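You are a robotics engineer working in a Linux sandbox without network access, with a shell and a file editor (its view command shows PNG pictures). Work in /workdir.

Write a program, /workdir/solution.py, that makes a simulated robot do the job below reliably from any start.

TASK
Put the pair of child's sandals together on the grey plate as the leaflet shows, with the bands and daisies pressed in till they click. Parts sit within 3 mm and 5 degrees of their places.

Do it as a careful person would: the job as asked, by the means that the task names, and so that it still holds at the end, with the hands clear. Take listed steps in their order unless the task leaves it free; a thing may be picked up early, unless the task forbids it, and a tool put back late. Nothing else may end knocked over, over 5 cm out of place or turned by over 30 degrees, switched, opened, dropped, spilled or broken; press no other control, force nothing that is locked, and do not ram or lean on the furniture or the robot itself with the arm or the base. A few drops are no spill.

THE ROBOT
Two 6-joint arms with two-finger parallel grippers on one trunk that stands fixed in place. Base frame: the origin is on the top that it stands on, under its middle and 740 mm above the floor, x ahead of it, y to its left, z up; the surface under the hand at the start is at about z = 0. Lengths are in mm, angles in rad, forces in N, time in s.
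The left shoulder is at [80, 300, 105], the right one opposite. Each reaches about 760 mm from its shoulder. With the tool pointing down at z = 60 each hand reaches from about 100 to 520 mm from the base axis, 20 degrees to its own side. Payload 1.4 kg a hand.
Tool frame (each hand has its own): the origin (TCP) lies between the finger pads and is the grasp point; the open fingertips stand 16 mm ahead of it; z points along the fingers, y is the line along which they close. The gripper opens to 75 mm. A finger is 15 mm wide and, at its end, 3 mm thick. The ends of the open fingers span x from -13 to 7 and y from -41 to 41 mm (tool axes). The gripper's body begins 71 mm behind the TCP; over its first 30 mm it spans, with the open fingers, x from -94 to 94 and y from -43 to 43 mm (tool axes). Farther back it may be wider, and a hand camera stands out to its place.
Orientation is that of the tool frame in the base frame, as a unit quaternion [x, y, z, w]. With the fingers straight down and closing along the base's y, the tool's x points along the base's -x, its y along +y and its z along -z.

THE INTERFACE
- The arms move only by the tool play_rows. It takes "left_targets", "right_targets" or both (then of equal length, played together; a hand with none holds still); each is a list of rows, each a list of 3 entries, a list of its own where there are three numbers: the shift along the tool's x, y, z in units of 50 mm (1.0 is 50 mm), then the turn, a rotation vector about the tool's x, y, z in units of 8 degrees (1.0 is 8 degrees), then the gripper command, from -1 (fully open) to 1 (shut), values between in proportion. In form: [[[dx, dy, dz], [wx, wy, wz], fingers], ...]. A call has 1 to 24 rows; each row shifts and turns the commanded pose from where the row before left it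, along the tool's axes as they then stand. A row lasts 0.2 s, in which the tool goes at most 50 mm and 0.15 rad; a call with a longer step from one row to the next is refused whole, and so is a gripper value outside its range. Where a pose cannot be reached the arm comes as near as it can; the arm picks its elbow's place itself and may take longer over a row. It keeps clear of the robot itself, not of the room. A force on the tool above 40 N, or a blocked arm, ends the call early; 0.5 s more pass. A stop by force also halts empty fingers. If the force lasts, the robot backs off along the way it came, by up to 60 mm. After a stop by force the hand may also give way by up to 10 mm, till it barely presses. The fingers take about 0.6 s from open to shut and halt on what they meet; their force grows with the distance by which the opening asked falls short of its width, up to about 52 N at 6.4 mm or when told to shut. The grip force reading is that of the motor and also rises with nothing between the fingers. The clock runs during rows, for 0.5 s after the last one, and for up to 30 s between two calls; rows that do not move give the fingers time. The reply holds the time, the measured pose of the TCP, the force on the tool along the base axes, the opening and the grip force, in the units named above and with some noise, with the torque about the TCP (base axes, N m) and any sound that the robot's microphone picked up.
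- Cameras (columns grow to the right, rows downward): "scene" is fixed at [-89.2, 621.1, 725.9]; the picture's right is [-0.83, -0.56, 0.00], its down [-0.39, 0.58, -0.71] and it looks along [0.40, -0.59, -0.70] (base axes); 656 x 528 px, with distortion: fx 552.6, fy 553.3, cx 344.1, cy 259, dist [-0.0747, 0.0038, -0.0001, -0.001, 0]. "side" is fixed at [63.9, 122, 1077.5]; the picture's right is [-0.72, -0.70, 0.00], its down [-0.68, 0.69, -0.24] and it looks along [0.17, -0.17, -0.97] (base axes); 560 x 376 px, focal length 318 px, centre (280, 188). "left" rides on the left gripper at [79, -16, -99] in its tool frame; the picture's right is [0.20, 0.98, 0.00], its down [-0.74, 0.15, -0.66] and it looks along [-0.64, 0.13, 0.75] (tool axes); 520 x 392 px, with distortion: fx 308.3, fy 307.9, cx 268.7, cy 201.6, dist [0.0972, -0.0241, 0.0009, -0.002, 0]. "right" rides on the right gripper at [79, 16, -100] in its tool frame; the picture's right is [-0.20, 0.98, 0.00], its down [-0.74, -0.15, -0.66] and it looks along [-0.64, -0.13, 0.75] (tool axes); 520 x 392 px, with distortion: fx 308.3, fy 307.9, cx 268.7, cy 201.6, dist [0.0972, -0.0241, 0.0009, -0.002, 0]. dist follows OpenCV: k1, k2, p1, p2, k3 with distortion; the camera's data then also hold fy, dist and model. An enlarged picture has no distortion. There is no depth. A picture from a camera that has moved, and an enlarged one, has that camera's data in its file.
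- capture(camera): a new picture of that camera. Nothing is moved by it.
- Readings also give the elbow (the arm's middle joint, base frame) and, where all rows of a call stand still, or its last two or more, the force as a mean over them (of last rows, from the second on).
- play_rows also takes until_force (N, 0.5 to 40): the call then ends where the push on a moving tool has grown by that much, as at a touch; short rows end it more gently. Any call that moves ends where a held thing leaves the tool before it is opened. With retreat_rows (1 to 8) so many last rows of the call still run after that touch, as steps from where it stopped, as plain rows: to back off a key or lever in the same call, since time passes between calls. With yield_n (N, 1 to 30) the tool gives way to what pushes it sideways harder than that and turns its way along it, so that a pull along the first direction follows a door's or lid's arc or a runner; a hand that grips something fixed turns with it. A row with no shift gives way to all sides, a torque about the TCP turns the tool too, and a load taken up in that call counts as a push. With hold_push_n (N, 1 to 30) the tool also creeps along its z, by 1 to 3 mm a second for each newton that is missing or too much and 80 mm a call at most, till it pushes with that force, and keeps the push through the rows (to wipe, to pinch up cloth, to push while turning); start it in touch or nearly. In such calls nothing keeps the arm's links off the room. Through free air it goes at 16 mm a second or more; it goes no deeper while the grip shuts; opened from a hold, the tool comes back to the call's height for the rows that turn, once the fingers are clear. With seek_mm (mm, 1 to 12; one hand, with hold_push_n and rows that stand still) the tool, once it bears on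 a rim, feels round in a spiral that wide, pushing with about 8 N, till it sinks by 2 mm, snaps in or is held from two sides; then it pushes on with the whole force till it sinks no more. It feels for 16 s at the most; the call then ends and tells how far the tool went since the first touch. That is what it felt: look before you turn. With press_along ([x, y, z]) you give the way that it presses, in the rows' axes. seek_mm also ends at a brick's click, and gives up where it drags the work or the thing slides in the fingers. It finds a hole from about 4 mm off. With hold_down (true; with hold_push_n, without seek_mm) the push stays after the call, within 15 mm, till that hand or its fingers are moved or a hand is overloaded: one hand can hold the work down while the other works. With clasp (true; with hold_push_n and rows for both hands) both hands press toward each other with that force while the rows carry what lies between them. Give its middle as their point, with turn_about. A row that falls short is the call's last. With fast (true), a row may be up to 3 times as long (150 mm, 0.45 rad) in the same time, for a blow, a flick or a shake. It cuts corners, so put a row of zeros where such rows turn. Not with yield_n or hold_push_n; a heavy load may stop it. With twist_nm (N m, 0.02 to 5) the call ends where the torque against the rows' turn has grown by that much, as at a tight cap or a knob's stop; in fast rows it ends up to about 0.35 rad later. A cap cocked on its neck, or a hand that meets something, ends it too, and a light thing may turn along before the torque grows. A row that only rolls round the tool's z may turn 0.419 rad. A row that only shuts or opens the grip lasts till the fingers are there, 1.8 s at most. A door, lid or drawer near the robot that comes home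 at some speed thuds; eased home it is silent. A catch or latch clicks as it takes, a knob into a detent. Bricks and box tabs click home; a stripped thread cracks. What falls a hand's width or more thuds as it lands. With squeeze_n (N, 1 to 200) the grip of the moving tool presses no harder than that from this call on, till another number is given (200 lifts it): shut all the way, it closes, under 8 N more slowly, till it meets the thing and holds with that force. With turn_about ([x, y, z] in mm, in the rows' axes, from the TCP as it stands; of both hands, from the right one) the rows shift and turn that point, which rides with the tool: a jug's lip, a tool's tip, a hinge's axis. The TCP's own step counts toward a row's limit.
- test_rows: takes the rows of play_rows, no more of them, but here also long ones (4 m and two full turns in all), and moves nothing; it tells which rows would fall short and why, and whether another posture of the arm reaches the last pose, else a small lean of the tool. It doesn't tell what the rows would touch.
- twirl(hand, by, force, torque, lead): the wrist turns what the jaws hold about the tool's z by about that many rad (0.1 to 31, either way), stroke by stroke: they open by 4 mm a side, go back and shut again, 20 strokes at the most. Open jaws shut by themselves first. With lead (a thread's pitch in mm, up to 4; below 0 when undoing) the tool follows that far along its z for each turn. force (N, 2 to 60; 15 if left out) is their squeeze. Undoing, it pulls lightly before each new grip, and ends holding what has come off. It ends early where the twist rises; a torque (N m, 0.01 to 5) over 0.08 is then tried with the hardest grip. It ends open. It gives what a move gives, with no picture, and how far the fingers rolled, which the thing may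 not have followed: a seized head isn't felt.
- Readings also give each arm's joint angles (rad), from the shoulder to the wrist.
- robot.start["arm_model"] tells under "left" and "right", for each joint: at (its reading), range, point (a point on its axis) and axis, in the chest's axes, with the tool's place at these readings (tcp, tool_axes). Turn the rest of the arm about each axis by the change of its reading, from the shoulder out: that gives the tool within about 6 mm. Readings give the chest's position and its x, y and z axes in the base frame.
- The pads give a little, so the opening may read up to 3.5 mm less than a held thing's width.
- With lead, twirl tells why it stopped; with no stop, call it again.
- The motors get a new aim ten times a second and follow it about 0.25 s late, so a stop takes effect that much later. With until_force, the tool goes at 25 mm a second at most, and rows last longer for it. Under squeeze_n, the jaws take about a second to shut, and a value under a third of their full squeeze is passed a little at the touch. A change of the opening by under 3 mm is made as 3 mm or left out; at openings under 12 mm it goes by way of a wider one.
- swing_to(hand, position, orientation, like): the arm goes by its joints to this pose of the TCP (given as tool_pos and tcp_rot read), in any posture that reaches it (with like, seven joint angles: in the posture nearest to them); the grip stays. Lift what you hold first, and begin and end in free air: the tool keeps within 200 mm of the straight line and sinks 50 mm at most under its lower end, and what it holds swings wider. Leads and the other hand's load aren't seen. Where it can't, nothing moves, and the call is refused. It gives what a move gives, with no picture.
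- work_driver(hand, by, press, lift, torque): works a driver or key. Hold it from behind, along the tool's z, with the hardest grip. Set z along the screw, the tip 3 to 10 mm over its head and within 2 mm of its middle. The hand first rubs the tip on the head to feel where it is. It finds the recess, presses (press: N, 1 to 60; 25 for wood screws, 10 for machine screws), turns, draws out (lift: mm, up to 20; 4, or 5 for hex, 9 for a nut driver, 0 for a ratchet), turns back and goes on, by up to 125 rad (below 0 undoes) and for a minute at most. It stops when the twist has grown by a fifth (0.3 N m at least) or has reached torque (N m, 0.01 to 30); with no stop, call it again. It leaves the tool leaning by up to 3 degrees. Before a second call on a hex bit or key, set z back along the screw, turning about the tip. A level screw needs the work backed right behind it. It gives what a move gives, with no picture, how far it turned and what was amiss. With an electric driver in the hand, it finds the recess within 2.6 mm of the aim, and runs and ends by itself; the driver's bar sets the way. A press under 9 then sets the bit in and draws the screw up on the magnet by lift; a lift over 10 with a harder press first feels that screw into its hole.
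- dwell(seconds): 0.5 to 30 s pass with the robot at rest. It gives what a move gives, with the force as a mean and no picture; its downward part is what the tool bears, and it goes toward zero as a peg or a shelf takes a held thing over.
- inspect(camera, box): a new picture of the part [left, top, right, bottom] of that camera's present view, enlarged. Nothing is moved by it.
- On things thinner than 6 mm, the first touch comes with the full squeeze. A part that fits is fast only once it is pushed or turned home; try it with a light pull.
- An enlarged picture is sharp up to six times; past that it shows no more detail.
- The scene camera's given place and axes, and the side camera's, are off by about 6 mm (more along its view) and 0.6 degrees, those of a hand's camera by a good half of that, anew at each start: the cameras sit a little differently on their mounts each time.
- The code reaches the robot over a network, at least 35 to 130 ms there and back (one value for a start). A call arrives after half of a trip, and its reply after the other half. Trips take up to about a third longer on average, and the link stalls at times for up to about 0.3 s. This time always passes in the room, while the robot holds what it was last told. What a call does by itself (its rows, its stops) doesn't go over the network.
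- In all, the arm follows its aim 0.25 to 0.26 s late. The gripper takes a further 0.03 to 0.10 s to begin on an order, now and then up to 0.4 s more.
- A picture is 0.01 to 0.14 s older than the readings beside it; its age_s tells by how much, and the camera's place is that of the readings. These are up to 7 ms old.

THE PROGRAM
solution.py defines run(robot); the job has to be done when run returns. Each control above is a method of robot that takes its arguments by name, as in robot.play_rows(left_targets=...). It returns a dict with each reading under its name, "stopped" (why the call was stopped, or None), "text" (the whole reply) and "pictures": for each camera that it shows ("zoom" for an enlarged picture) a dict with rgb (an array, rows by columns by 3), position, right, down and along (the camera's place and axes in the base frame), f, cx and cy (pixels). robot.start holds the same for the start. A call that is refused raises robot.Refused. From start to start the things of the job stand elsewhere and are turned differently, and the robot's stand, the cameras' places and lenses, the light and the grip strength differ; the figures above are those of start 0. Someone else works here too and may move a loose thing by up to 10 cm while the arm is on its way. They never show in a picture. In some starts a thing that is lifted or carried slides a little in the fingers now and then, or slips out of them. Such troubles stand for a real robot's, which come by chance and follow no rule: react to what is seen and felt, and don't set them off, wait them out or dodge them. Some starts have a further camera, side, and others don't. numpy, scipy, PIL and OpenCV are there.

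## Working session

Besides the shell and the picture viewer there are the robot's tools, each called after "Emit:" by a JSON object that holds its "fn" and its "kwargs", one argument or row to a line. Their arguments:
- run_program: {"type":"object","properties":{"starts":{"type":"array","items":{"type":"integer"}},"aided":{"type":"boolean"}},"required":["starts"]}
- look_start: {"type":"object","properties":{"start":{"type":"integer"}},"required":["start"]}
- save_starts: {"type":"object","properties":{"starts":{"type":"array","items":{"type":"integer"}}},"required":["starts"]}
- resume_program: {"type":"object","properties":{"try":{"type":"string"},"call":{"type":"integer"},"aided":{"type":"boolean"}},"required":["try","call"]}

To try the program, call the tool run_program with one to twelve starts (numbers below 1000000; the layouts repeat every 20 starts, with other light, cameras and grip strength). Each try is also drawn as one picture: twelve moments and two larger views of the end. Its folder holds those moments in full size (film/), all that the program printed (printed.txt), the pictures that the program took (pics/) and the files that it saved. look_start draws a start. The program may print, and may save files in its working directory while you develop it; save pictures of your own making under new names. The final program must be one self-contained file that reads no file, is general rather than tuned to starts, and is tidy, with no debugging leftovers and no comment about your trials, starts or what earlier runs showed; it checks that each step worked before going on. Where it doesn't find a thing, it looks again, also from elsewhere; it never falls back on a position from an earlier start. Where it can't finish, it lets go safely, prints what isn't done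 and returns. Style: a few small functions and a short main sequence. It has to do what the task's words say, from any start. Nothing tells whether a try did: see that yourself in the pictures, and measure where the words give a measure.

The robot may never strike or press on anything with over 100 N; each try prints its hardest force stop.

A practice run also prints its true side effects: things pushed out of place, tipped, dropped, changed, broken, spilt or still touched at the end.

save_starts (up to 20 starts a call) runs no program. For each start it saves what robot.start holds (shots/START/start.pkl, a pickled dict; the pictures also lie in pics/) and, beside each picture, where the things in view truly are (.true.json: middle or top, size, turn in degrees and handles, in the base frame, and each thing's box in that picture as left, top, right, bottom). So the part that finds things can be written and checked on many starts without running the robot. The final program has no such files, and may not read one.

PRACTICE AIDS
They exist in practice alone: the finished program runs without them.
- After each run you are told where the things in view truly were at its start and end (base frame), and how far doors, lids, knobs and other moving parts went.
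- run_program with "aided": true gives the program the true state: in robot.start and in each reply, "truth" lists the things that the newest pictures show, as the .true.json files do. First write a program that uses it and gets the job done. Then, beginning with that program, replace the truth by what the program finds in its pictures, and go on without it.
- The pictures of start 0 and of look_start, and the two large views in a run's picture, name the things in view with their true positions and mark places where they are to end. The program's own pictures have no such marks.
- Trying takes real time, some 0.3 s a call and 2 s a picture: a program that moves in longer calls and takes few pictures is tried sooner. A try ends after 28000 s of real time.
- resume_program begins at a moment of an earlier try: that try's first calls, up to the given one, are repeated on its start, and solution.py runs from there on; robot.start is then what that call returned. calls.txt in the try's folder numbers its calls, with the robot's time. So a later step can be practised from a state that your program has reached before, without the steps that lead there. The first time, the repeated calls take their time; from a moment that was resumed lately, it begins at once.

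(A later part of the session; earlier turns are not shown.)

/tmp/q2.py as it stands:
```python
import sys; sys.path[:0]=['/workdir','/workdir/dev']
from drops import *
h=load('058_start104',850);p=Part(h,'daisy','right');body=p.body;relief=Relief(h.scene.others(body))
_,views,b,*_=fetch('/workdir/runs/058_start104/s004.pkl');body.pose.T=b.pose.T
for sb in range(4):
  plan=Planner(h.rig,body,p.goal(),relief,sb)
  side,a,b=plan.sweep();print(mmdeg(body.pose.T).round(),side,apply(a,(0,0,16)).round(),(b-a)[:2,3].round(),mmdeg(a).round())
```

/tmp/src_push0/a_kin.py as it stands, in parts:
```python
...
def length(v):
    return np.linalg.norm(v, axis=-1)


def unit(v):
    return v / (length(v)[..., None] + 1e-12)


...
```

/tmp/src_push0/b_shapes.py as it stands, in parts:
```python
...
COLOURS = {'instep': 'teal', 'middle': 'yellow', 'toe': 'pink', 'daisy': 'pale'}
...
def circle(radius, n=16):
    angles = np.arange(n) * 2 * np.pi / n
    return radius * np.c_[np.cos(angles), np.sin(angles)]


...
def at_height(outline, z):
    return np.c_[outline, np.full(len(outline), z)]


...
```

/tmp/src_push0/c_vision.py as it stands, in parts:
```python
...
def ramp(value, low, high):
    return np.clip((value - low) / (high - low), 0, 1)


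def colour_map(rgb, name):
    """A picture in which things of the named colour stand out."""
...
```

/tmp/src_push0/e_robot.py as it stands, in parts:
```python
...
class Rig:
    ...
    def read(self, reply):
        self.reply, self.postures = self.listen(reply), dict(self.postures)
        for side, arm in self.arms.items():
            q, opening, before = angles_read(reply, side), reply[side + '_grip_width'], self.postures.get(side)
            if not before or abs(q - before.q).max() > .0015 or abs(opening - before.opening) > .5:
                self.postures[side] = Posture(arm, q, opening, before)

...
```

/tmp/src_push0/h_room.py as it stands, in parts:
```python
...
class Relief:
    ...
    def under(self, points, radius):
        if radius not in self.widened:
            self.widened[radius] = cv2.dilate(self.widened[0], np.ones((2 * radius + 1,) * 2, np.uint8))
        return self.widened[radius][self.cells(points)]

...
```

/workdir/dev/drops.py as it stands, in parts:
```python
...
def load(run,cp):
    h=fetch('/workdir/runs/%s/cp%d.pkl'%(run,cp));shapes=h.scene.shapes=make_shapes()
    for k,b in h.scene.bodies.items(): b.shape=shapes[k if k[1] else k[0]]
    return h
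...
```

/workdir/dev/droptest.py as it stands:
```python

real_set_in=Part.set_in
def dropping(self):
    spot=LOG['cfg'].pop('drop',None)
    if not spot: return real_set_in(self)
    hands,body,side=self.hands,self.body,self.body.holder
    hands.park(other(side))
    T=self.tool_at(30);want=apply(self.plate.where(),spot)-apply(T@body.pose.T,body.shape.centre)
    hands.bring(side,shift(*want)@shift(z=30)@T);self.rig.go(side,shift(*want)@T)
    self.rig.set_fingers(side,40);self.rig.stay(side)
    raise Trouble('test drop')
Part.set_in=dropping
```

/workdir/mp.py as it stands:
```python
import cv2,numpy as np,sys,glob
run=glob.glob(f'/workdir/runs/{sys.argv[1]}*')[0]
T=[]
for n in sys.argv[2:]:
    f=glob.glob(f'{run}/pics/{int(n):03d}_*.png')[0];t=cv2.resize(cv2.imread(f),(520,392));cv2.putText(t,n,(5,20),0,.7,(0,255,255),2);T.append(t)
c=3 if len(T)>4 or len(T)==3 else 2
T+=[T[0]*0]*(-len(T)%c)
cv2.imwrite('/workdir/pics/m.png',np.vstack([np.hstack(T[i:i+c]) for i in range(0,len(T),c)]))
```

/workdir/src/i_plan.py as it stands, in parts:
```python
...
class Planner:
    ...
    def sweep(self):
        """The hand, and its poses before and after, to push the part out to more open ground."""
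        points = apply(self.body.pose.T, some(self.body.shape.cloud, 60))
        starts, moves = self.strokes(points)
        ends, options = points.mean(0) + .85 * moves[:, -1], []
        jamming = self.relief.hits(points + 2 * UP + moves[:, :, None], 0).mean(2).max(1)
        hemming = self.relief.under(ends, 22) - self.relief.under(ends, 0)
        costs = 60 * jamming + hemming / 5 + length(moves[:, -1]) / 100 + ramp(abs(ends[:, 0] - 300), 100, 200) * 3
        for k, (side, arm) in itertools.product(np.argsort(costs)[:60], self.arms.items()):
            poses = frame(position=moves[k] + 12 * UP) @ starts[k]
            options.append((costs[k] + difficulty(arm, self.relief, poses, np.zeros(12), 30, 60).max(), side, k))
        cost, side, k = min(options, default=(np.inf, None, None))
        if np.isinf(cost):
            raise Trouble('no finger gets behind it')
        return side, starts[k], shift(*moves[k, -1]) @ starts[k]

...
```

View /workdir/pics/m.png

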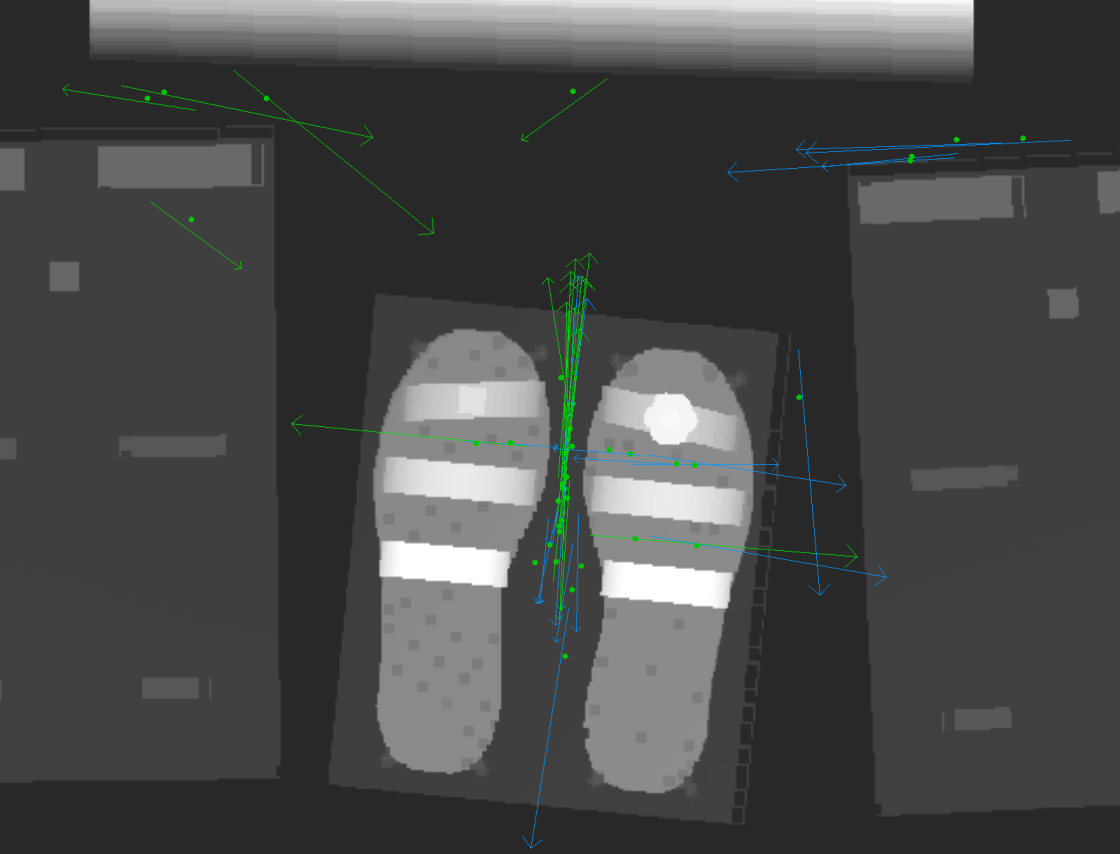

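```bash
cd /workdir && sed -n 1,60p src/c_vision.py | head -5; sed -n 95,215p src/c_vision.py; grep -n -A32 "^def colour_places" src/d_find.py; grep -n -A22 "^def patches_around" src/d_find.py
```

```text
# ---------------------------------------------------------------- estimates

class Offsets:
    """Six estimated numbers that are expected to be near a given value."""
    def __init__(self, kind, side, shape, T, sure=FREE):
        self.kind, self.side, self.shape, self.pose = kind, side, shape, Pose(T, sure)
        self.holder, self.grasp, self.local = None, None, np.eye(4)

    def origin(self, postures=None):
        return postures[self.holder].tool() @ self.pose.T if self.holder else self.pose.T

    def where(self, postures=None):
        """Maps the shape into the base frame; it may be squashed, or lie on a body whose pose it shares."""
        return self.origin(postures) @ self.local

    def effects(self, postures):
        carried = postures[self.holder].effects() if self.holder else []
        return [(self.pose, twists(self.origin(postures)))] + carried


# ---------------------------------------------------------------- pictures

def camera_pose(picture):
    axes = np.c_[picture['right'], picture['down'], picture['along']]
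    return frame(Rotation.from_matrix(axes).as_matrix(), picture['position'])


def sample(image, uv):
    uv = uv.astype(np.float32)
    flat = uv.reshape(-1, uv.shape[-2], 2)
    values = cv2.remap(image, flat[..., 0], flat[..., 1], cv2.INTER_LINEAR, borderMode=cv2.BORDER_CONSTANT)
    return values.reshape(uv.shape[:-1] + image.shape[2:])


def disc(radius):
    return cv2.getStructuringElement(cv2.MORPH_ELLIPSE, (2 * int(np.ceil(radius)) + 1,) * 2)


def grow(mask, pixels):
    return cv2.dilate(mask, disc(pixels))


def ramp(value, low, high):
    return np.clip((value - low) / (high - low), 0, 1)


def colour_map(rgb, name):
    """A picture in which things of the named colour stand out."""
    r, g, b = np.moveaxis(np.log(rgb + 10), -1, 0)
    maps = {'white': lambda: 2 * b, 'bright': lambda: r + g, 'dark': lambda: -r - g,
            'pale': lambda: ramp(-np.hypot(r - g, g - b - .02), -.24, -.06) * ramp(g, 4.3, 4.7),
            'plain': lambda: ramp(-np.hypot(r - g, g - b - .02), -.28, -.06) * ramp(g, 3.5, 4.7),
            'grey': lambda: ramp(r + b - 2 * g, -.3, -.05),
            'teal': lambda: ramp(b - r, .2, .7),
            'yellow': lambda: ramp(g - b - 1.5 * abs(r - g - .12), .3, .8),
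            'golden': lambda: ramp(g - b, .15, .85),
            'pink': lambda: ramp(r - g + 1.2 * (b - g), .15, .7)}
    return maps[name]().astype(np.float32)


def nearer_part(corners, depth):
    """What is left of a convex piece when all beyond a depth is cut off."""
    near = corners[corners[:, 2] <= depth]
    ways = corners[corners[:, 2] > depth][:, None] - near
    return np.vstack([near, *(near + ways * (depth - near[:, 2:]) / ways[..., 2:])])


class View:
    """A picture of a hand's camera, freed of distortion, with the postures of the arms at that time."""

    def __init__(self, picture, side, postures, balance=1.):
        self.side, self.postures, self.arm = side, postures, postures[side].arm
        self.focal = np.array([picture['f'], picture.get('fy', picture['f'])])
        self.centre = np.array([picture['cx'], picture['cy']]) - .5
        self.rgb = picture['rgb'].astype(np.float32) * np.float32(balance)
        self.size = self.rgb.shape[1::-1]
        self.blind = np.zeros(self.rgb.shape[:2], np.uint8)
        if 'dist' in picture:
            K = np.c_[np.r_[np.diag(self.focal), [[0, 0]]], np.r_[self.centre, 1]]
            maps = cv2.initUndistortRectifyMap(K, np.array(picture['dist'], float), None, K, self.size, cv2.CV_32FC1)
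            self.rgb = cv2.remap(self.rgb, *maps, cv2.INTER_CUBIC, borderMode=cv2.BORDER_REPLICATE).clip(0)
            self.blind = cv2.remap(self.blind, *maps, cv2.INTER_NEAREST, borderValue=1)
        self.blind[[0, -1]] = self.blind[:, [0, -1]] = 1
        self.maps, self.off_paper = {}, 1

    def camera(self):
        return self.postures[self.side].tool() @ self.arm.mount.T

    def effects(self):
        return self.postures[self.side].effects() + [(self.arm.mount, twists(self.camera()))]

    def relative(self, body):
        return inv(self.camera()) @ body.where(self.postures)

    def pixels(self, points):
        """The pixels of points given in the camera's frame."""
        return points[..., :2] / np.maximum(points[..., 2:], 10) * self.focal + self.centre

    def project(self, points):
        return self.pixels(apply(inv(self.camera()), points))

    def rays(self, uv):
        local = np.concatenate([(uv - self.centre) / self.focal, np.ones(uv.shape[:-1] + (1,))], -1)
        return unit(local) @ self.camera()[:3, :3].T

    def on_level(self, uv, z):
        eye, rays = self.camera()[:3, 3], self.rays(uv)
        return eye + rays * ((z - eye[2]) / np.minimum(rays[..., 2], -1e-3))[..., None]

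    def map(self, name):
        if name not in self.maps:
            level = colour_map(cv2.GaussianBlur(self.rgb, (0, 0), .7), name)
            if name in ('teal', 'yellow', 'pink'):
                level = cv2.morphologyEx(level, cv2.MORPH_CLOSE, disc(self.focal[0] / 220))
            self.maps[name] = level
        return self.maps[name]

    def draw(self, shape, T, mask=None):
        """The mask of a shape whose pose in the camera's frame is T."""
        mask = np.zeros_like(self.blind) if mask is None else mask
        points = apply(T, shape.corners)
        corners = np.round(self.pixels(points) * 16).astype(np.int32)
        facing = ((shape.normals @ T[:3, :3].T) * points[shape.ends - 1]).sum(1) < 0
        for i in np.flatnonzero(facing):
            cv2.fillPoly(mask, [corners[shape.ends[i] - len(shape.faces[i]):shape.ends[i]]], 1, shift=4)
98:def colour_places(views, colour, areas, covers=()):
99-    """Places where the rays to a colour's patches meet, those that most pictures agree on first."""
100-    eyes, rays, owners = np.zeros((0, 3)), np.zeros((0, 3)), []
101-    for i, view in enumerate(views):
102-        mask = (view.map(colour) > .5) & (view.clear(covers) > 0)
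103-        _, _, stats, middles = cv2.connectedComponentsWithStats(mask.view(np.uint8))
104-        eye = view.camera()[:3, 3]
105-        sizes = stats[:, 4] * (length(view.on_level(middles, 20) - eye).clip(0, 700) / view.focal[0]) ** 2
106-        fitting = view.rays(middles[(sizes > areas[0]) & (sizes < areas[1])])
107-        eyes, rays, owners = np.r_[eyes, np.tile(eye, (len(fitting), 1))], np.r_[rays, fitting], owners + [i] * len(fitting)
108-    a, b = np.nonzero(np.triu(rays @ rays.T < .98) & np.not_equal.outer(owners, owners))
109-    normal = np.cross(rays[b], np.cross(rays[a], rays[b]))
110-    places = eyes[a] + rays[a] * (((eyes[b] - eyes[a]) * normal).sum(1) / (rays[a] * normal).sum(1))[:, None]
111-    places = places[(length(np.cross(places - eyes[b], rays[b])) < 12) & (abs(places[:, 2] - 35) < 45)]
112-    near = np.maximum(1 - (length(np.cross(places[:, None] - eyes, rays)) / 16) ** 2, 0)
113-    while len(places) and near.sum(1).max() > 1.2:
114-        best = near.sum(1).argmax()
115-        used = near[best] > 0
116-        yield meeting_point(eyes[used], rays[used], places[best])
117-        near[:, used] = 0
118-
119-
120-def meeting_point(eyes, rays, near):
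121-    across = np.eye(3) - rays[:, :, None] * rays[:, None]
122-    return np.linalg.solve(across.sum(0) + .01 * np.eye(3), np.einsum('nij,nj->i', across, eyes) + .01 * near)
123-
124-
125-def some(points, n):
126-    return points[np.linspace(0, len(points) - 1, n).astype(int)]
127-
128-
129-class Patch:
130-    """The pixels of one colour around a place, in one picture."""
162:def patches_around(views, body, place, covers):
163-    """The patches of a body's colour around a place, from the pictures that show most of them."""
164-    patches = []
165-    for view in views:
166-        clear, box = view.clear(covers), place + .6 * body.shape.radius * np.vstack([np.eye(3), -np.eye(3)])
167-        if apply(inv(view.camera()), place)[2] > 40 and sample(clear, view.project(box)).mean() > .6:
168-            patches.append(Patch(view, COLOURS[body.kind], place, body.shape.radius, clear))
169-    return sorted([patch for patch in patches if len(patch.uv) > 30], key=lambda patch: -len(patch.uv))[:8]
170-
171-
172-def likely_poses(patches, cloud, near, keep=4):
173-    """Tries a body every way round against its colour's patches, and returns the poses that match best."""
174-    rays = np.array([patch.view.rays(patch.uv.mean(0)) for patch in patches])
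175-    centre = meeting_point(np.array([patch.camera[:3, 3] for patch in patches]), rays, near)
176-    mean = cloud.mean(0)
177-    rotations = Rotation.random(700, random_state=0)
178-    centres = np.tile(centre, (len(rotations), 1))
179-    for left, n in zip((250, 120, 60, 40, 30, 30, 30, 30, 30, 30), (30, 40, 60, 80, 120, 120, 160, 160, 200, 200)):
180-        points = apply(frame(rotations.as_matrix(), centres), some(cloud, n) - mean)
181-        cost, H, g = [sum(parts) for parts in zip(*[patch.pull(points, centres, n) for patch in patches])]
182-        best = np.argsort(cost)[:left]
183-        change = -1.8 * np.linalg.solve(H + np.diag([.02] * 3 + [2.] * 3), g)[best, :, 0]
184-        rotations, centres = Rotation.from_rotvec(change[:, 3:]) * rotations[best], centres[best] + change[:, :3]
```

```bash
cd /workdir && cat > /tmp/q3.py <<'E'
import sys; sys.path[:0]=['/workdir','/workdir/dev']
from drops import *
from PIL import Image
import glob
h=load('058_start104',850);T=[]
for n in (945,968,971):
    rgb=np.array(Image.open(glob.glob('/workdir/runs/058_start104/pics/%d_*.png'%n)[0]).convert('RGB')).astype(np.float32)*np.float32(h.rig.balance['right'])
    row=[rgb[...,::-1].clip(0,255).astype(np.uint8)]
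    for gain in (1,1.6):
        m=colour_map(cv2.GaussianBlur(rgb*gain,(0,0),.7),'pale');row.append(cv2.cvtColor((m*255).astype(np.uint8),cv2.COLOR_GRAY2BGR))
    T.append(np.hstack([cv2.resize(r[40:200,160:400],None,fx=2,fy=2) for r in row]))
cv2.imwrite('/workdir/pics/m.png',np.vstack(T));print(h.rig.balance,COLOURS)
E
python /tmp/q3.py
```

```text
{'left': array([0.99, 1.  , 0.99], dtype=float32), 'right': array([1., 1., 1.], dtype=float32)} {'instep': 'teal', 'middle': 'yellow', 'toe': 'pink', 'daisy': 'pale'}
```

View /workdir/pics/m.png

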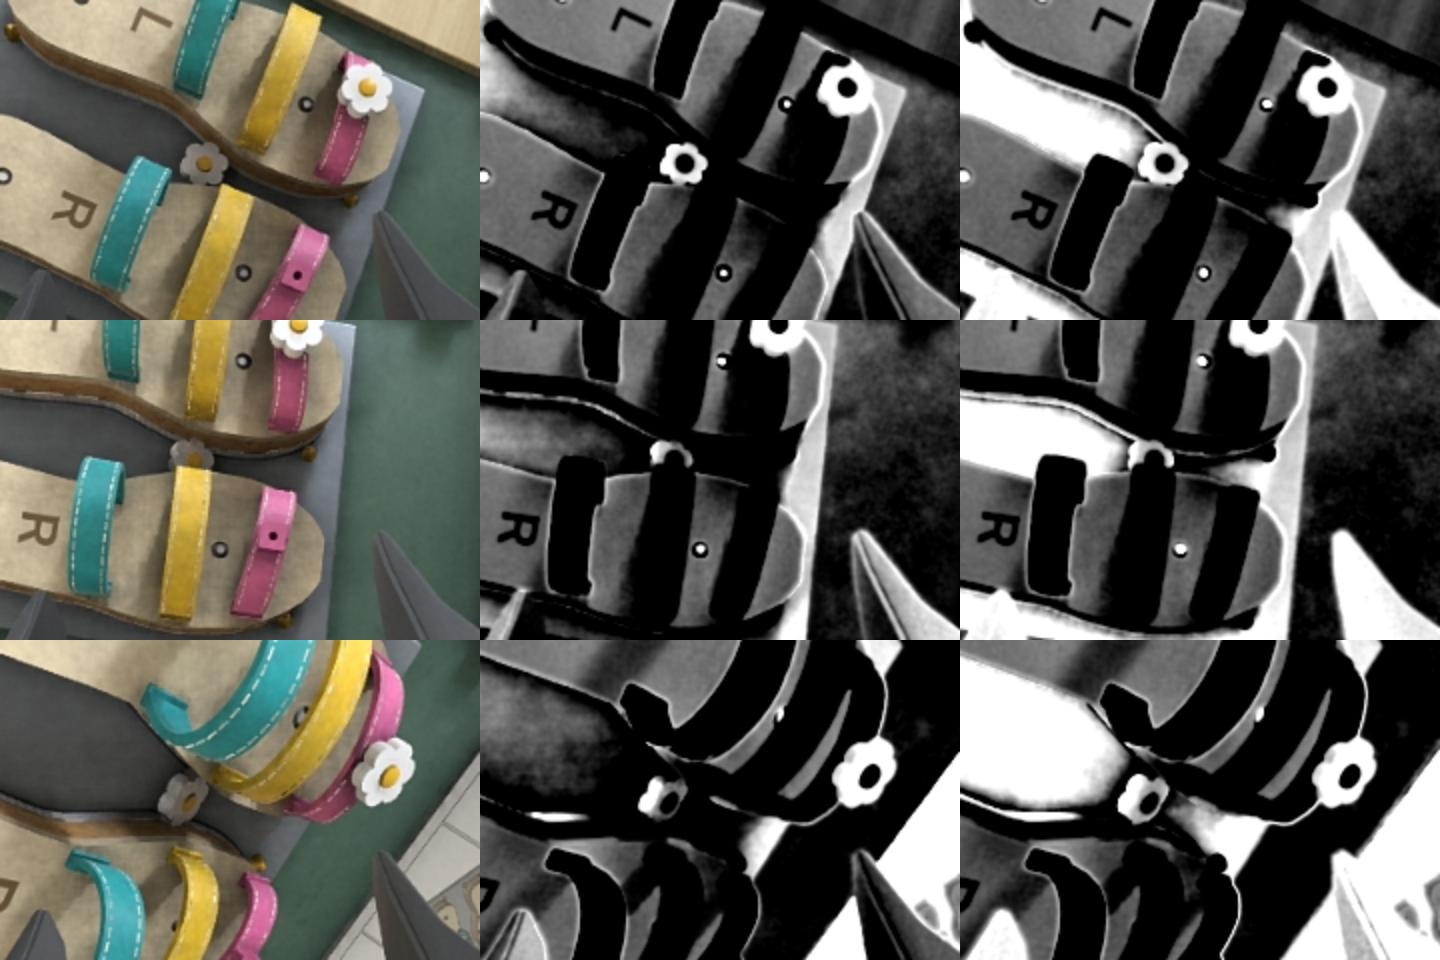

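```bash
cd /workdir && python - <<'E'
p='src/i_plan.py';s=open(p).read()
s=s.replace("""        hemming = self.relief.under(ends, 22) - self.relief.under(ends, 0)
        costs = 60 * jamming + hemming / 5 + length(moves[:, -1]) / 100 + ramp(abs(ends[:, 0] - 300), 100, 200) * 3
""","""        hemming = self.relief.under(ends[:, None] + at_height(circle(24), 0), 3).mean(1) - self.relief.under(ends, 0)
        costs = 60 * jamming + abs(hemming) / 3 + length(moves[:, -1]) / 200 + ramp(abs(ends[:, 0] - 300), 100, 200) * 3
""").replace("points.mean(0) + .85 * moves[:, -1], []","points.mean(0) + moves[:, -1] - 8 * unit(moves[:, -1]), []")
open(p,'w').write(s)
E
./build.sh dev/tail.py dev/devrun.py dev/droptest.py; python /tmp/q2.py
```

```text
[295. -22.  16. -20. -20.  57.] right [317. -23.  19.] [-129.    2.] [ 319.  -23.   35.   -1. -173.   -1.]
[295. -22.  16. -20. -20.  57.] left [315. -21.  18.] [-124.   -8.] [312. -23.  33.  -6. 168.   8.]
[295. -22.  16. -20. -20.  57.] right [318. -24.  19.] [-125.    4.] [318. -24.  35.   3. 179.   3.]
[295. -22.  16. -20. -20.  57.] left [319. -23.  20.] [-129.  -14.] [317. -23.  36.  -9. 172.  -3.]
```

Emit:
{"fn": "resume_program", "kwargs": {
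  "try": "053_start104",
  "call": 850
}}

```text
start 104: the program ran to its end; ended at 1510 s after 302 calls; force stops 0; side effects: none; picture: runs/059_start104/film.png
truly, at the start (base frame, mm): sandal assembly plate middle [280.0, -25.0, 8.0], turned -90.0 degrees; left sandal tread middle [205.0, 102.0, 25.0], turned 149.0 degrees; left cork platform middle [273.0, 251.0, 23.0], turned 0.0 degrees; left footbed middle [274.0, 351.0, 19.0], turned 0.0 degrees; right sandal tread middle [304.0, -161.0, 26.0], turned 173.0 degrees; right cork platform middle [273.0, -307.0, 23.0], turned 0.0 degrees; right footbed middle [273.0, -407.0, 19.0], turned 0.0 degrees; instep band middle [480.0, 411.0, 8.0], turned 42.0 degrees; middle band middle [451.0, 145.0, 32.0], turned 0.0 degrees; left toe band middle [451.0, 255.0, 31.0], turned 0.0 degrees; daisy stud middle [388.0, 167.0, 15.0], turned 93.0 degrees; instep band middle [451.0, -418.0, 40.0], turned 0.0 degrees; middle band middle [451.0, -203.0, 32.0], turned 0.0 degrees; right toe band middle [412.0, -328.0, 16.0], turned -64.0 degrees; daisy stud middle [409.0, -443.0, 15.0], turned -144.0 degrees; right sandal parts board middle [315.0, -308.0, 11.0], turned -90.0 degrees
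truly, at the end (base frame, mm): sandal assembly plate middle [280.0, -25.0, 8.0], turned -90.0 degrees; left sandal tread middle [281.0, 24.0, 21.0], turned 0.0 degrees; left cork platform middle [281.0, 25.0, 21.0], turned 0.0 degrees; left footbed middle [281.0, 25.0, 31.0], turned 0.0 degrees; right sandal tread middle [280.0, -76.0, 21.0], turned 0.0 degrees; right cork platform middle [280.0, -76.0, 21.0], turned -1.0 degrees; right footbed middle [280.0, -76.0, 31.0], turned -1.0 degrees; instep band middle [275.0, 28.0, 52.0], turned 0.0 degrees; middle band middle [315.0, 25.0, 43.0], turned 0.0 degrees; left toe band middle [354.0, 23.0, 42.0], turned 0.0 degrees; daisy stud middle [354.0, 23.0, 64.0], turned 150.0 degrees; instep band middle [274.0, -79.0, 51.0], turned 0.0 degrees; middle band middle [314.0, -76.0, 43.0], turned 180.0 degrees; right toe band middle [353.0, -74.0, 42.0], turned 179.0 degrees; daisy stud middle [353.0, -74.0, 64.0], turned -152.0 degrees; duster middle [214.0, 505.0, 19.0], its own corners [[283.0, 550.0, 1.0], [262.0, 476.0, 18.0], [124.0, 454.0, 1.0], [127.0, 536.0, 11.0]], 24% lying open
-0.0, 0.1, 0.3] | footbed 0.78/32 [0.4, -0.1, 0.2, -0.1, 0.1, -0.0] | instep 0.50/0  | middle 0.95/83  | toe 0.93/38 
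[1135] over [-0.45 -0.42  0.19  0.07  0.04 -0.07] [0.1, 0.3, 1.8]
[1136] HEARD snap
[1136] press right [0.35 0.26 1.  ] 0.5 20 stopped in row 15 snap [-0.47 -0.81 -2.92  0.66 -0.72 -0.08] [-4.6, -2.6, 3.1]
[1139]  refine 22 daisy 0.94/120 [-1.0, 0.2, -1.1, 0.0, 0.0, -0.2] | footbed 0.82/33 [-1.0, 0.2, -0.1, -0.1, 0.1, 0.0] | instep 0.50/0  | middle 0.97/86  | toe 0.93/37 
[1139]    miss [-0.2 -0.1  0.3 -0.1 -0.3 -1.3] 0.2
[1144]  refine 23 plate 0.96/68 [0.0, 0.0, 0.0, 0.0, 0.0, 0.0] | footbed 0.92/103 [0.0, 0.0, 0.0, 0.0, 0.0, 0.0] | instep 0.73/116  | middle 0.82/113  | toe 0.80/53 
[1144] SANDAL left ['left'] [ 0.5 -0.7  0.   0.  -0.   0. ]
[1150]  refine 24 plate 0.95/77 [0.0, 0.0, 0.0, 0.0, 0.0, 0.0] | footbed 0.93/97 [0.0, 0.0, 0.0, 0.0, 0.0, 0.0] | instep 0.79/109  | middle 0.95/145  | toe 0.92/79 
[1150] SANDAL right ['right'] [-0.2 -1.   0.  -0.  -0.  -0.4]
.                                                                                                                                                                                                                                                                                                                                                                                                                                                                                                                                                                                                                                                                                                                                                                                                                                                                                                                                                                                                                                                                                                                                                                                                                                                                                                                                                                                                                                                                                                          
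clicks 8 troubles 2 errors 0 heard [(1018, 'pop')]
```

```bash
cd /workdir; grep -v "^ *$" runs/059_start104/printed.txt | cut -c1-170 | sed -n 10,52p
```

```text
[985] way right 2
[986]  refine 4 daisy 0.89/112 [0.1, -0.2, 0.4, 1.0, -0.0, -0.7] | footbed 0.50/0 [1.0, -0.3, -0.7, 0.1, 0.1, -0.5] | instep 0.94/47  | middle 0.90/33  | toe 0.50/0 
[989]  refine 5 daisy 0.90/115 [-0.9, 0.0, 0.1, 0.1, -0.1, 0.2] | footbed 0.50/0 [-0.6, -0.2, -0.3, 0.0, 0.0, 0.1] | instep 0.92/41  | middle 0.89/28  | toe 0.50/0 
[991]   behind it [ 0.33 -0.47 -0.6   0.08  0.12 -0.31] None
[994]   pushed [ 1.9   0.17 -0.77 -0.16  0.1  -0.2 ] None
[999] way right 2
[1007] pick daisy right left [0. 0. 3.] 23.0 tilt 19.0 at [ 228.  -17.   16.  -27.  -35. -152.] skew [-22.33   0.   -12.89] cost 0.2
[1012] way left 2
[1014]  refine 6 daisy 0.07/6 [0.8, -0.4, -0.6, 0.8, 0.8, -0.2]
[1017] TROUBLE it is not where it should be None
[1018] HEARD pop
[1019] way left 2
[1028] push out right [ 233.  -16.   13.  -26.   15. -113.] [253. -17.  33.  -5. 173.  14.] [-66.  -4.]
[1033]  refine 7 daisy 0.94/124 [0.4, -1.7, 0.2, -0.9, 0.3, -0.9] | footbed 0.50/0 [0.0, 0.0, 0.0, 0.0, -0.0, -0.0] | instep 0.50/0  | middle 0.50/0  | toe 0.50/0 
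[1036]  refine 8 daisy 0.94/124 [-0.2, 0.7, 0.1, 0.0, -0.1, 0.1] | footbed 0.50/0 [0.0, 0.0, -0.0, -0.0, 0.0, 0.0] | instep 0.50/0  | middle 0.50/0  | toe 0.50/0 
[1038]   behind it [ 0.68 -0.04  0.14 -0.05  0.13 -0.08] None
[1040]   pushed [ 4.53  4.88  0.94  1.13 -1.1   0.39] None
[1045] way right 2
[1065] pick daisy right right [0. 0. 3.] 23.0 tilt 10.0 at [189. -23.  14. -22.  21. 114.] skew [0. 0. 0.] cost 0.3
[1070] way right 2
[1072]  refine 9 daisy 0.96/131 [0.5, -0.6, 0.1, -1.6, 1.2, 0.6]
[1075]  refine 10 daisy 0.95/130 [0.1, -0.1, -0.2, 0.0, 0.1, -0.2]
[1077] closed in [-0.79  0.01 -0.54 -0.07  0.13  0.09] None
[1079] grip right width 23.2 for 23.0 force 28.3
[1082]  refine 11 daisy 0.88/82 [-0.8, -0.2, 1.1, 0.1, 8.0, 0.4]
[1084] way right 2
[1088]  refine 12 daisy 0.81/48 [0.8, 0.4, -0.6, -0.5, 0.3, 0.7] | footbed 0.83/12 [1.0, -0.2, -0.3, -0.0, -0.0, 0.1] | instep 0.50/0  | middle 0.93/37  | toe 0.98/155 
[1088]    miss [-0.   2.  30.5  0.3  0.7  1.3] 2.0
[1092]  refine 13 daisy 0.84/48 [-0.2, 0.4, 0.1, 0.2, -0.4, -0.0] | footbed 0.74/22 [0.1, 0.2, 0.2, -0.1, -0.2, -0.1] | instep 0.50/0  | middle 0.90/92  | toe 0.96/216 
[1092]    miss [-0.4  0.2 15.2 -0.2 -0.4 -0.1] 0.5
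[1096]  refine 14 daisy 0.88/64 [-0.1, 0.3, 0.3, 0.5, -0.3, 0.2] | footbed 0.71/21 [-0.3, 0.8, 0.4, 0.1, -0.1, 0.2] | instep 0.50/0  | middle 0.91/110  | toe 0.96/168 
[1096]    miss [-0.5 -0.3  8.6  0.1 -0.5 -0. ] 0.5
[1098]    miss [ 1.7 -0.1  9.3  0.  -0.1  0.1] 1.7
[1101] in stopped in row 3  None
[1101]    miss [-1.8 -1.8  5.2 -0.4  0.3 -0.3] 2.6
[1103]  refine 15 daisy 0.90/67 [-0.6, 0.5, 0.2, -0.0, 0.2, -0.3] | footbed 0.65/19 [-0.1, -0.1, 0.3, 0.2, -0.0, 0.0] | instep 0.73/5  | middle 0.93/112  | toe 0.96/155 
[1103]    miss [-1.5 -1.1  5.2 -0.3  0.6 -0.6] 1.9
[1107]  refine 16 daisy 0.84/48 [0.5, 0.0, -0.1, -0.6, 0.2, 0.2] | footbed 0.65/19 [-0.2, 0.3, -0.3, -0.1, 0.0, -0.1] | instep 0.50/0  | middle 0.93/91  | toe 0.96/216 
[1107]    miss [-1.3 -1.3 15.7 -0.4  1.  -0.1] 1.9
[1111]  refine 17 daisy 0.87/65 [-0.4, 0.6, 0.3, 0.3, -0.1, 0.0] | footbed 0.65/19 [-0.1, -0.0, 0.2, 0.1, 0.0, 0.0] | instep 0.38/0  | middle 0.91/110  | toe 0.96/167 
[1111]    miss [-0.6  1.6  9.1  0.3  0.   0.1] 1.7
[1113]    miss [-0.   1.2  8.6  0.2 -0.   0.1] 1.3
[1116] in stopped in row 3  None
```

```bash
cd /workdir && grep -l "HEARD pop" runs/*/printed.txt; grep -h "HEARD" runs/04[4-9]*/printed.txt runs/05*/printed.txt | awk '{print $3}' | sort | uniq -c; grep -E "^(101[0-9]|1020)[ :.]" runs/059_start104/calls.txt | cut -c1-260; ls runs/059_start104/pics/*.png | xargs -n1 basename | sort -n | tail -48 | tr '\n' ' '
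```

```text
runs/033_start5/printed.txt
runs/041_start10/printed.txt
runs/059_start104/printed.txt
      1 pop
    478 snap
      1 thud
1010 1283.5 s play_rows
1011 1287.7 s play_rows
1012 1288.5 s play_rows
1013 1288.6 s inspect
1014 1288.9 s inspect
1015 1290.7 s play_rows
1016 1291.5 s play_rows
1017 1292.4 s play_rows
1018 1296.9 s play_rows
1019 1297.8 s play_rows
1020 1300.8 s play_rows
1026_right.png 1029_right.png 1032_right.png 1035_right.png 1038_right.png 1045_zoom.png 1048_zoom.png 1060_right.png 1063_right.png 1067_right.png 1073_zoom.png 1074_zoom.png 1082_right.png 1085_right.png 1088_right.png 1094_zoom.png 1097_zoom.png 1107_right.png 1110_right.png 1114_right.png 1120_left.png 1123_left.png 1126_left.png 1133_zoom.png 1134_zoom.png 1137_zoom.png 1144_zoom.png 1149_zoom.png 1150_zoom.png 1153_zoom.png 1154_zoom.png 1157_zoom.png 1158_zoom.png 1164_zoom.png 1165_zoom.png 1168_zoom.png 1169_zoom.png 1172_zoom.png 1173_zoom.png 1179_zoom.png 1180_zoom.png 1184_zoom.png 1185_zoom.png 1192_zoom.png 1195_zoom.png 1202_zoom.png 1207_zoom.png 1213_zoom.png 
```

```bash
cd /workdir && python mp.py 059 1060 1067 1073 1082 1085 1088 1207 1120 1123; grep -B6 -A4 "HEARD pop" runs/041_start10/printed.txt runs/033_start5/printed.txt | cut -c1-210
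```

```text
runs/041_start10/printed.txt-[982]    miss [ 2.9  6.8 10.3  6.2 -3.5  0.5] 8.2
runs/041_start10/printed.txt-[986]  refine 166 daisy 0.58/75 [-0.8, -0.4, -1.0, 0.2, 1.0, -0.4] | footbed 0.76/16 [0.3, -0.6, 0.2, 0.1, -0.1, -0.2] | instep 0.79/55  | middle 0.85/120  | toe 0.84/108 
runs/041_start10/printed.txt-[986]    miss [ 2.1  6.8  7.9  2.6 -0.2  0.4] 7.4
runs/041_start10/printed.txt-[988]    miss [ 1.2  5.5  7.9  1.3 -0.   0.8] 5.8
runs/041_start10/printed.txt-[990]    miss [ 0.2  3.7  7.5  1.  -0.   0.7] 3.8
runs/041_start10/printed.txt-[992]    miss [-0.1  2.3  8.4  0.5  0.   0.3] 2.3
runs/041_start10/printed.txt:[995] HEARD pop
runs/041_start10/printed.txt-[995] in stopped in row 3  pop
runs/041_start10/printed.txt-[995]    miss [ 3.   0.6 10.7 -0.3 -1.   0.5] 3.1
runs/041_start10/printed.txt-[997]  refine 167 daisy 0.49/56 [0.6, -0.2, 0.4, 0.0, 0.2, 0.1] | footbed 0.24/5 [3.2, -1.0, 0.7, -0.0, 0.0, 0.6] | instep 0.13/8  | middle 0.33/47  | toe 0.24/28 
runs/041_start10/printed.txt-[997]  refine 168 daisy 0.50/70 [0.1, 0.2, -0.1, 0.0, 1.4, -0.3] | footbed 0.17/4 [0.4, -0.3, 0.5, -0.1, 0.2, 0.4] | instep 0.19/12  | middle 0.35/52  | toe 0.38/44 
--
runs/041_start10/printed.txt-[1001]    miss [ 0.7  4.9  9.8 -3.7 -0.4  2.5] 4.6
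runs/041_start10/printed.txt-[1005]  refine 171 daisy 0.59/79 [-1.5, -0.1, -1.4, 1.4, 1.8, 0.2] | footbed 0.83/24 [1.4, 0.5, 1.2, -0.1, 1.0, -0.1] | instep 0.92/56  | middle 0.79/92  | toe 0.75/91 
runs/041_start10/printed.txt-[1005]    miss [-1.   5.1  7.3  2.2 -0.9  1. ] 5.4
runs/041_start10/printed.txt-[1007]    miss [-0.5  3.9  7.8  1.3  0.1  0.3] 4.0
runs/041_start10/printed.txt-[1009]    miss [ 0.1  2.9  8.   0.9 -0.1  0.4] 3.0
runs/041_start10/printed.txt-[1011]    miss [ 0.1  1.2  9.   0.4 -0.2  0. ] 1.3
runs/041_start10/printed.txt:[1012] HEARD pop
runs/041_start10/printed.txt-[1015] in None None
runs/041_start10/printed.txt-[1015]    miss [  4.9 -10.8   6.6  -3.5  -1.3  -1. ] 12.3
runs/041_start10/printed.txt-[1020]  refine 172 daisy 0.17/36 [-0.8, -0.7, 0.6, -1.1, 2.2, 1.0] | footbed 0.65/11 [-3.8, -0.5, -1.8, -0.3, -0.5, 0.6] | instep 0.12/2  | middle 0.79/111  | toe 0.87/104 
runs/041_start10/printed.txt-[1020]  refine 173 daisy 0.22/41 [-1.0, -0.4, 0.3, -0.8, 0.5, 1.8] | footbed 0.50/10 [-0.2, 0.2, -1.2, -0.2, -0.4, -0.1] | instep 0.12/2  | middle 0.90/120  | toe 0.81/98 
--
runs/033_start5/printed.txt-[610]  refine 97 instep 0.95/121 [-0.2, -0.3, 0.2, -0.0, -0.0, -0.0] | footbed 0.89/345 [-0.1, -0.1, 0.1, 0.0, -0.0, 0.0]
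runs/033_start5/printed.txt-[610]    miss [0.6 0.7 6.6 0.2 0.  0.1] 1.0
runs/033_start5/printed.txt-[612] in None None
runs/033_start5/printed.txt-[612]    miss [-0.3  1.3  0.1  0.1  0.1  0.1] 1.4
runs/033_start5/printed.txt-[614]  refine 98 instep 0.86/107 [0.3, 0.4, 0.9, 0.9, -0.0, 0.2] | footbed 0.78/301 [-0.3, -0.6, -0.6, -0.0, -0.0, 0.1]
runs/033_start5/printed.txt-[614]    miss [-0.8  0.3  1.5 -0.9  0.1  0.1] 0.8
runs/033_start5/printed.txt:[615] HEARD pop
runs/033_start5/printed.txt-[615] press 20 stopped in row 11 pop
runs/033_start5/printed.txt-[616] HEARD snap
runs/033_start5/printed.txt-[616] press 27 stopped in row 18 snap
runs/033_start5/printed.txt-[621]  refine 99 instep 0.93/226 [1.8, 5.3, 3.9, 1.8, -1.0, -1.1] | footbed 0.85/280 [0.1, -1.2, 0.1, -0.0, 0.0, 0.2]
```

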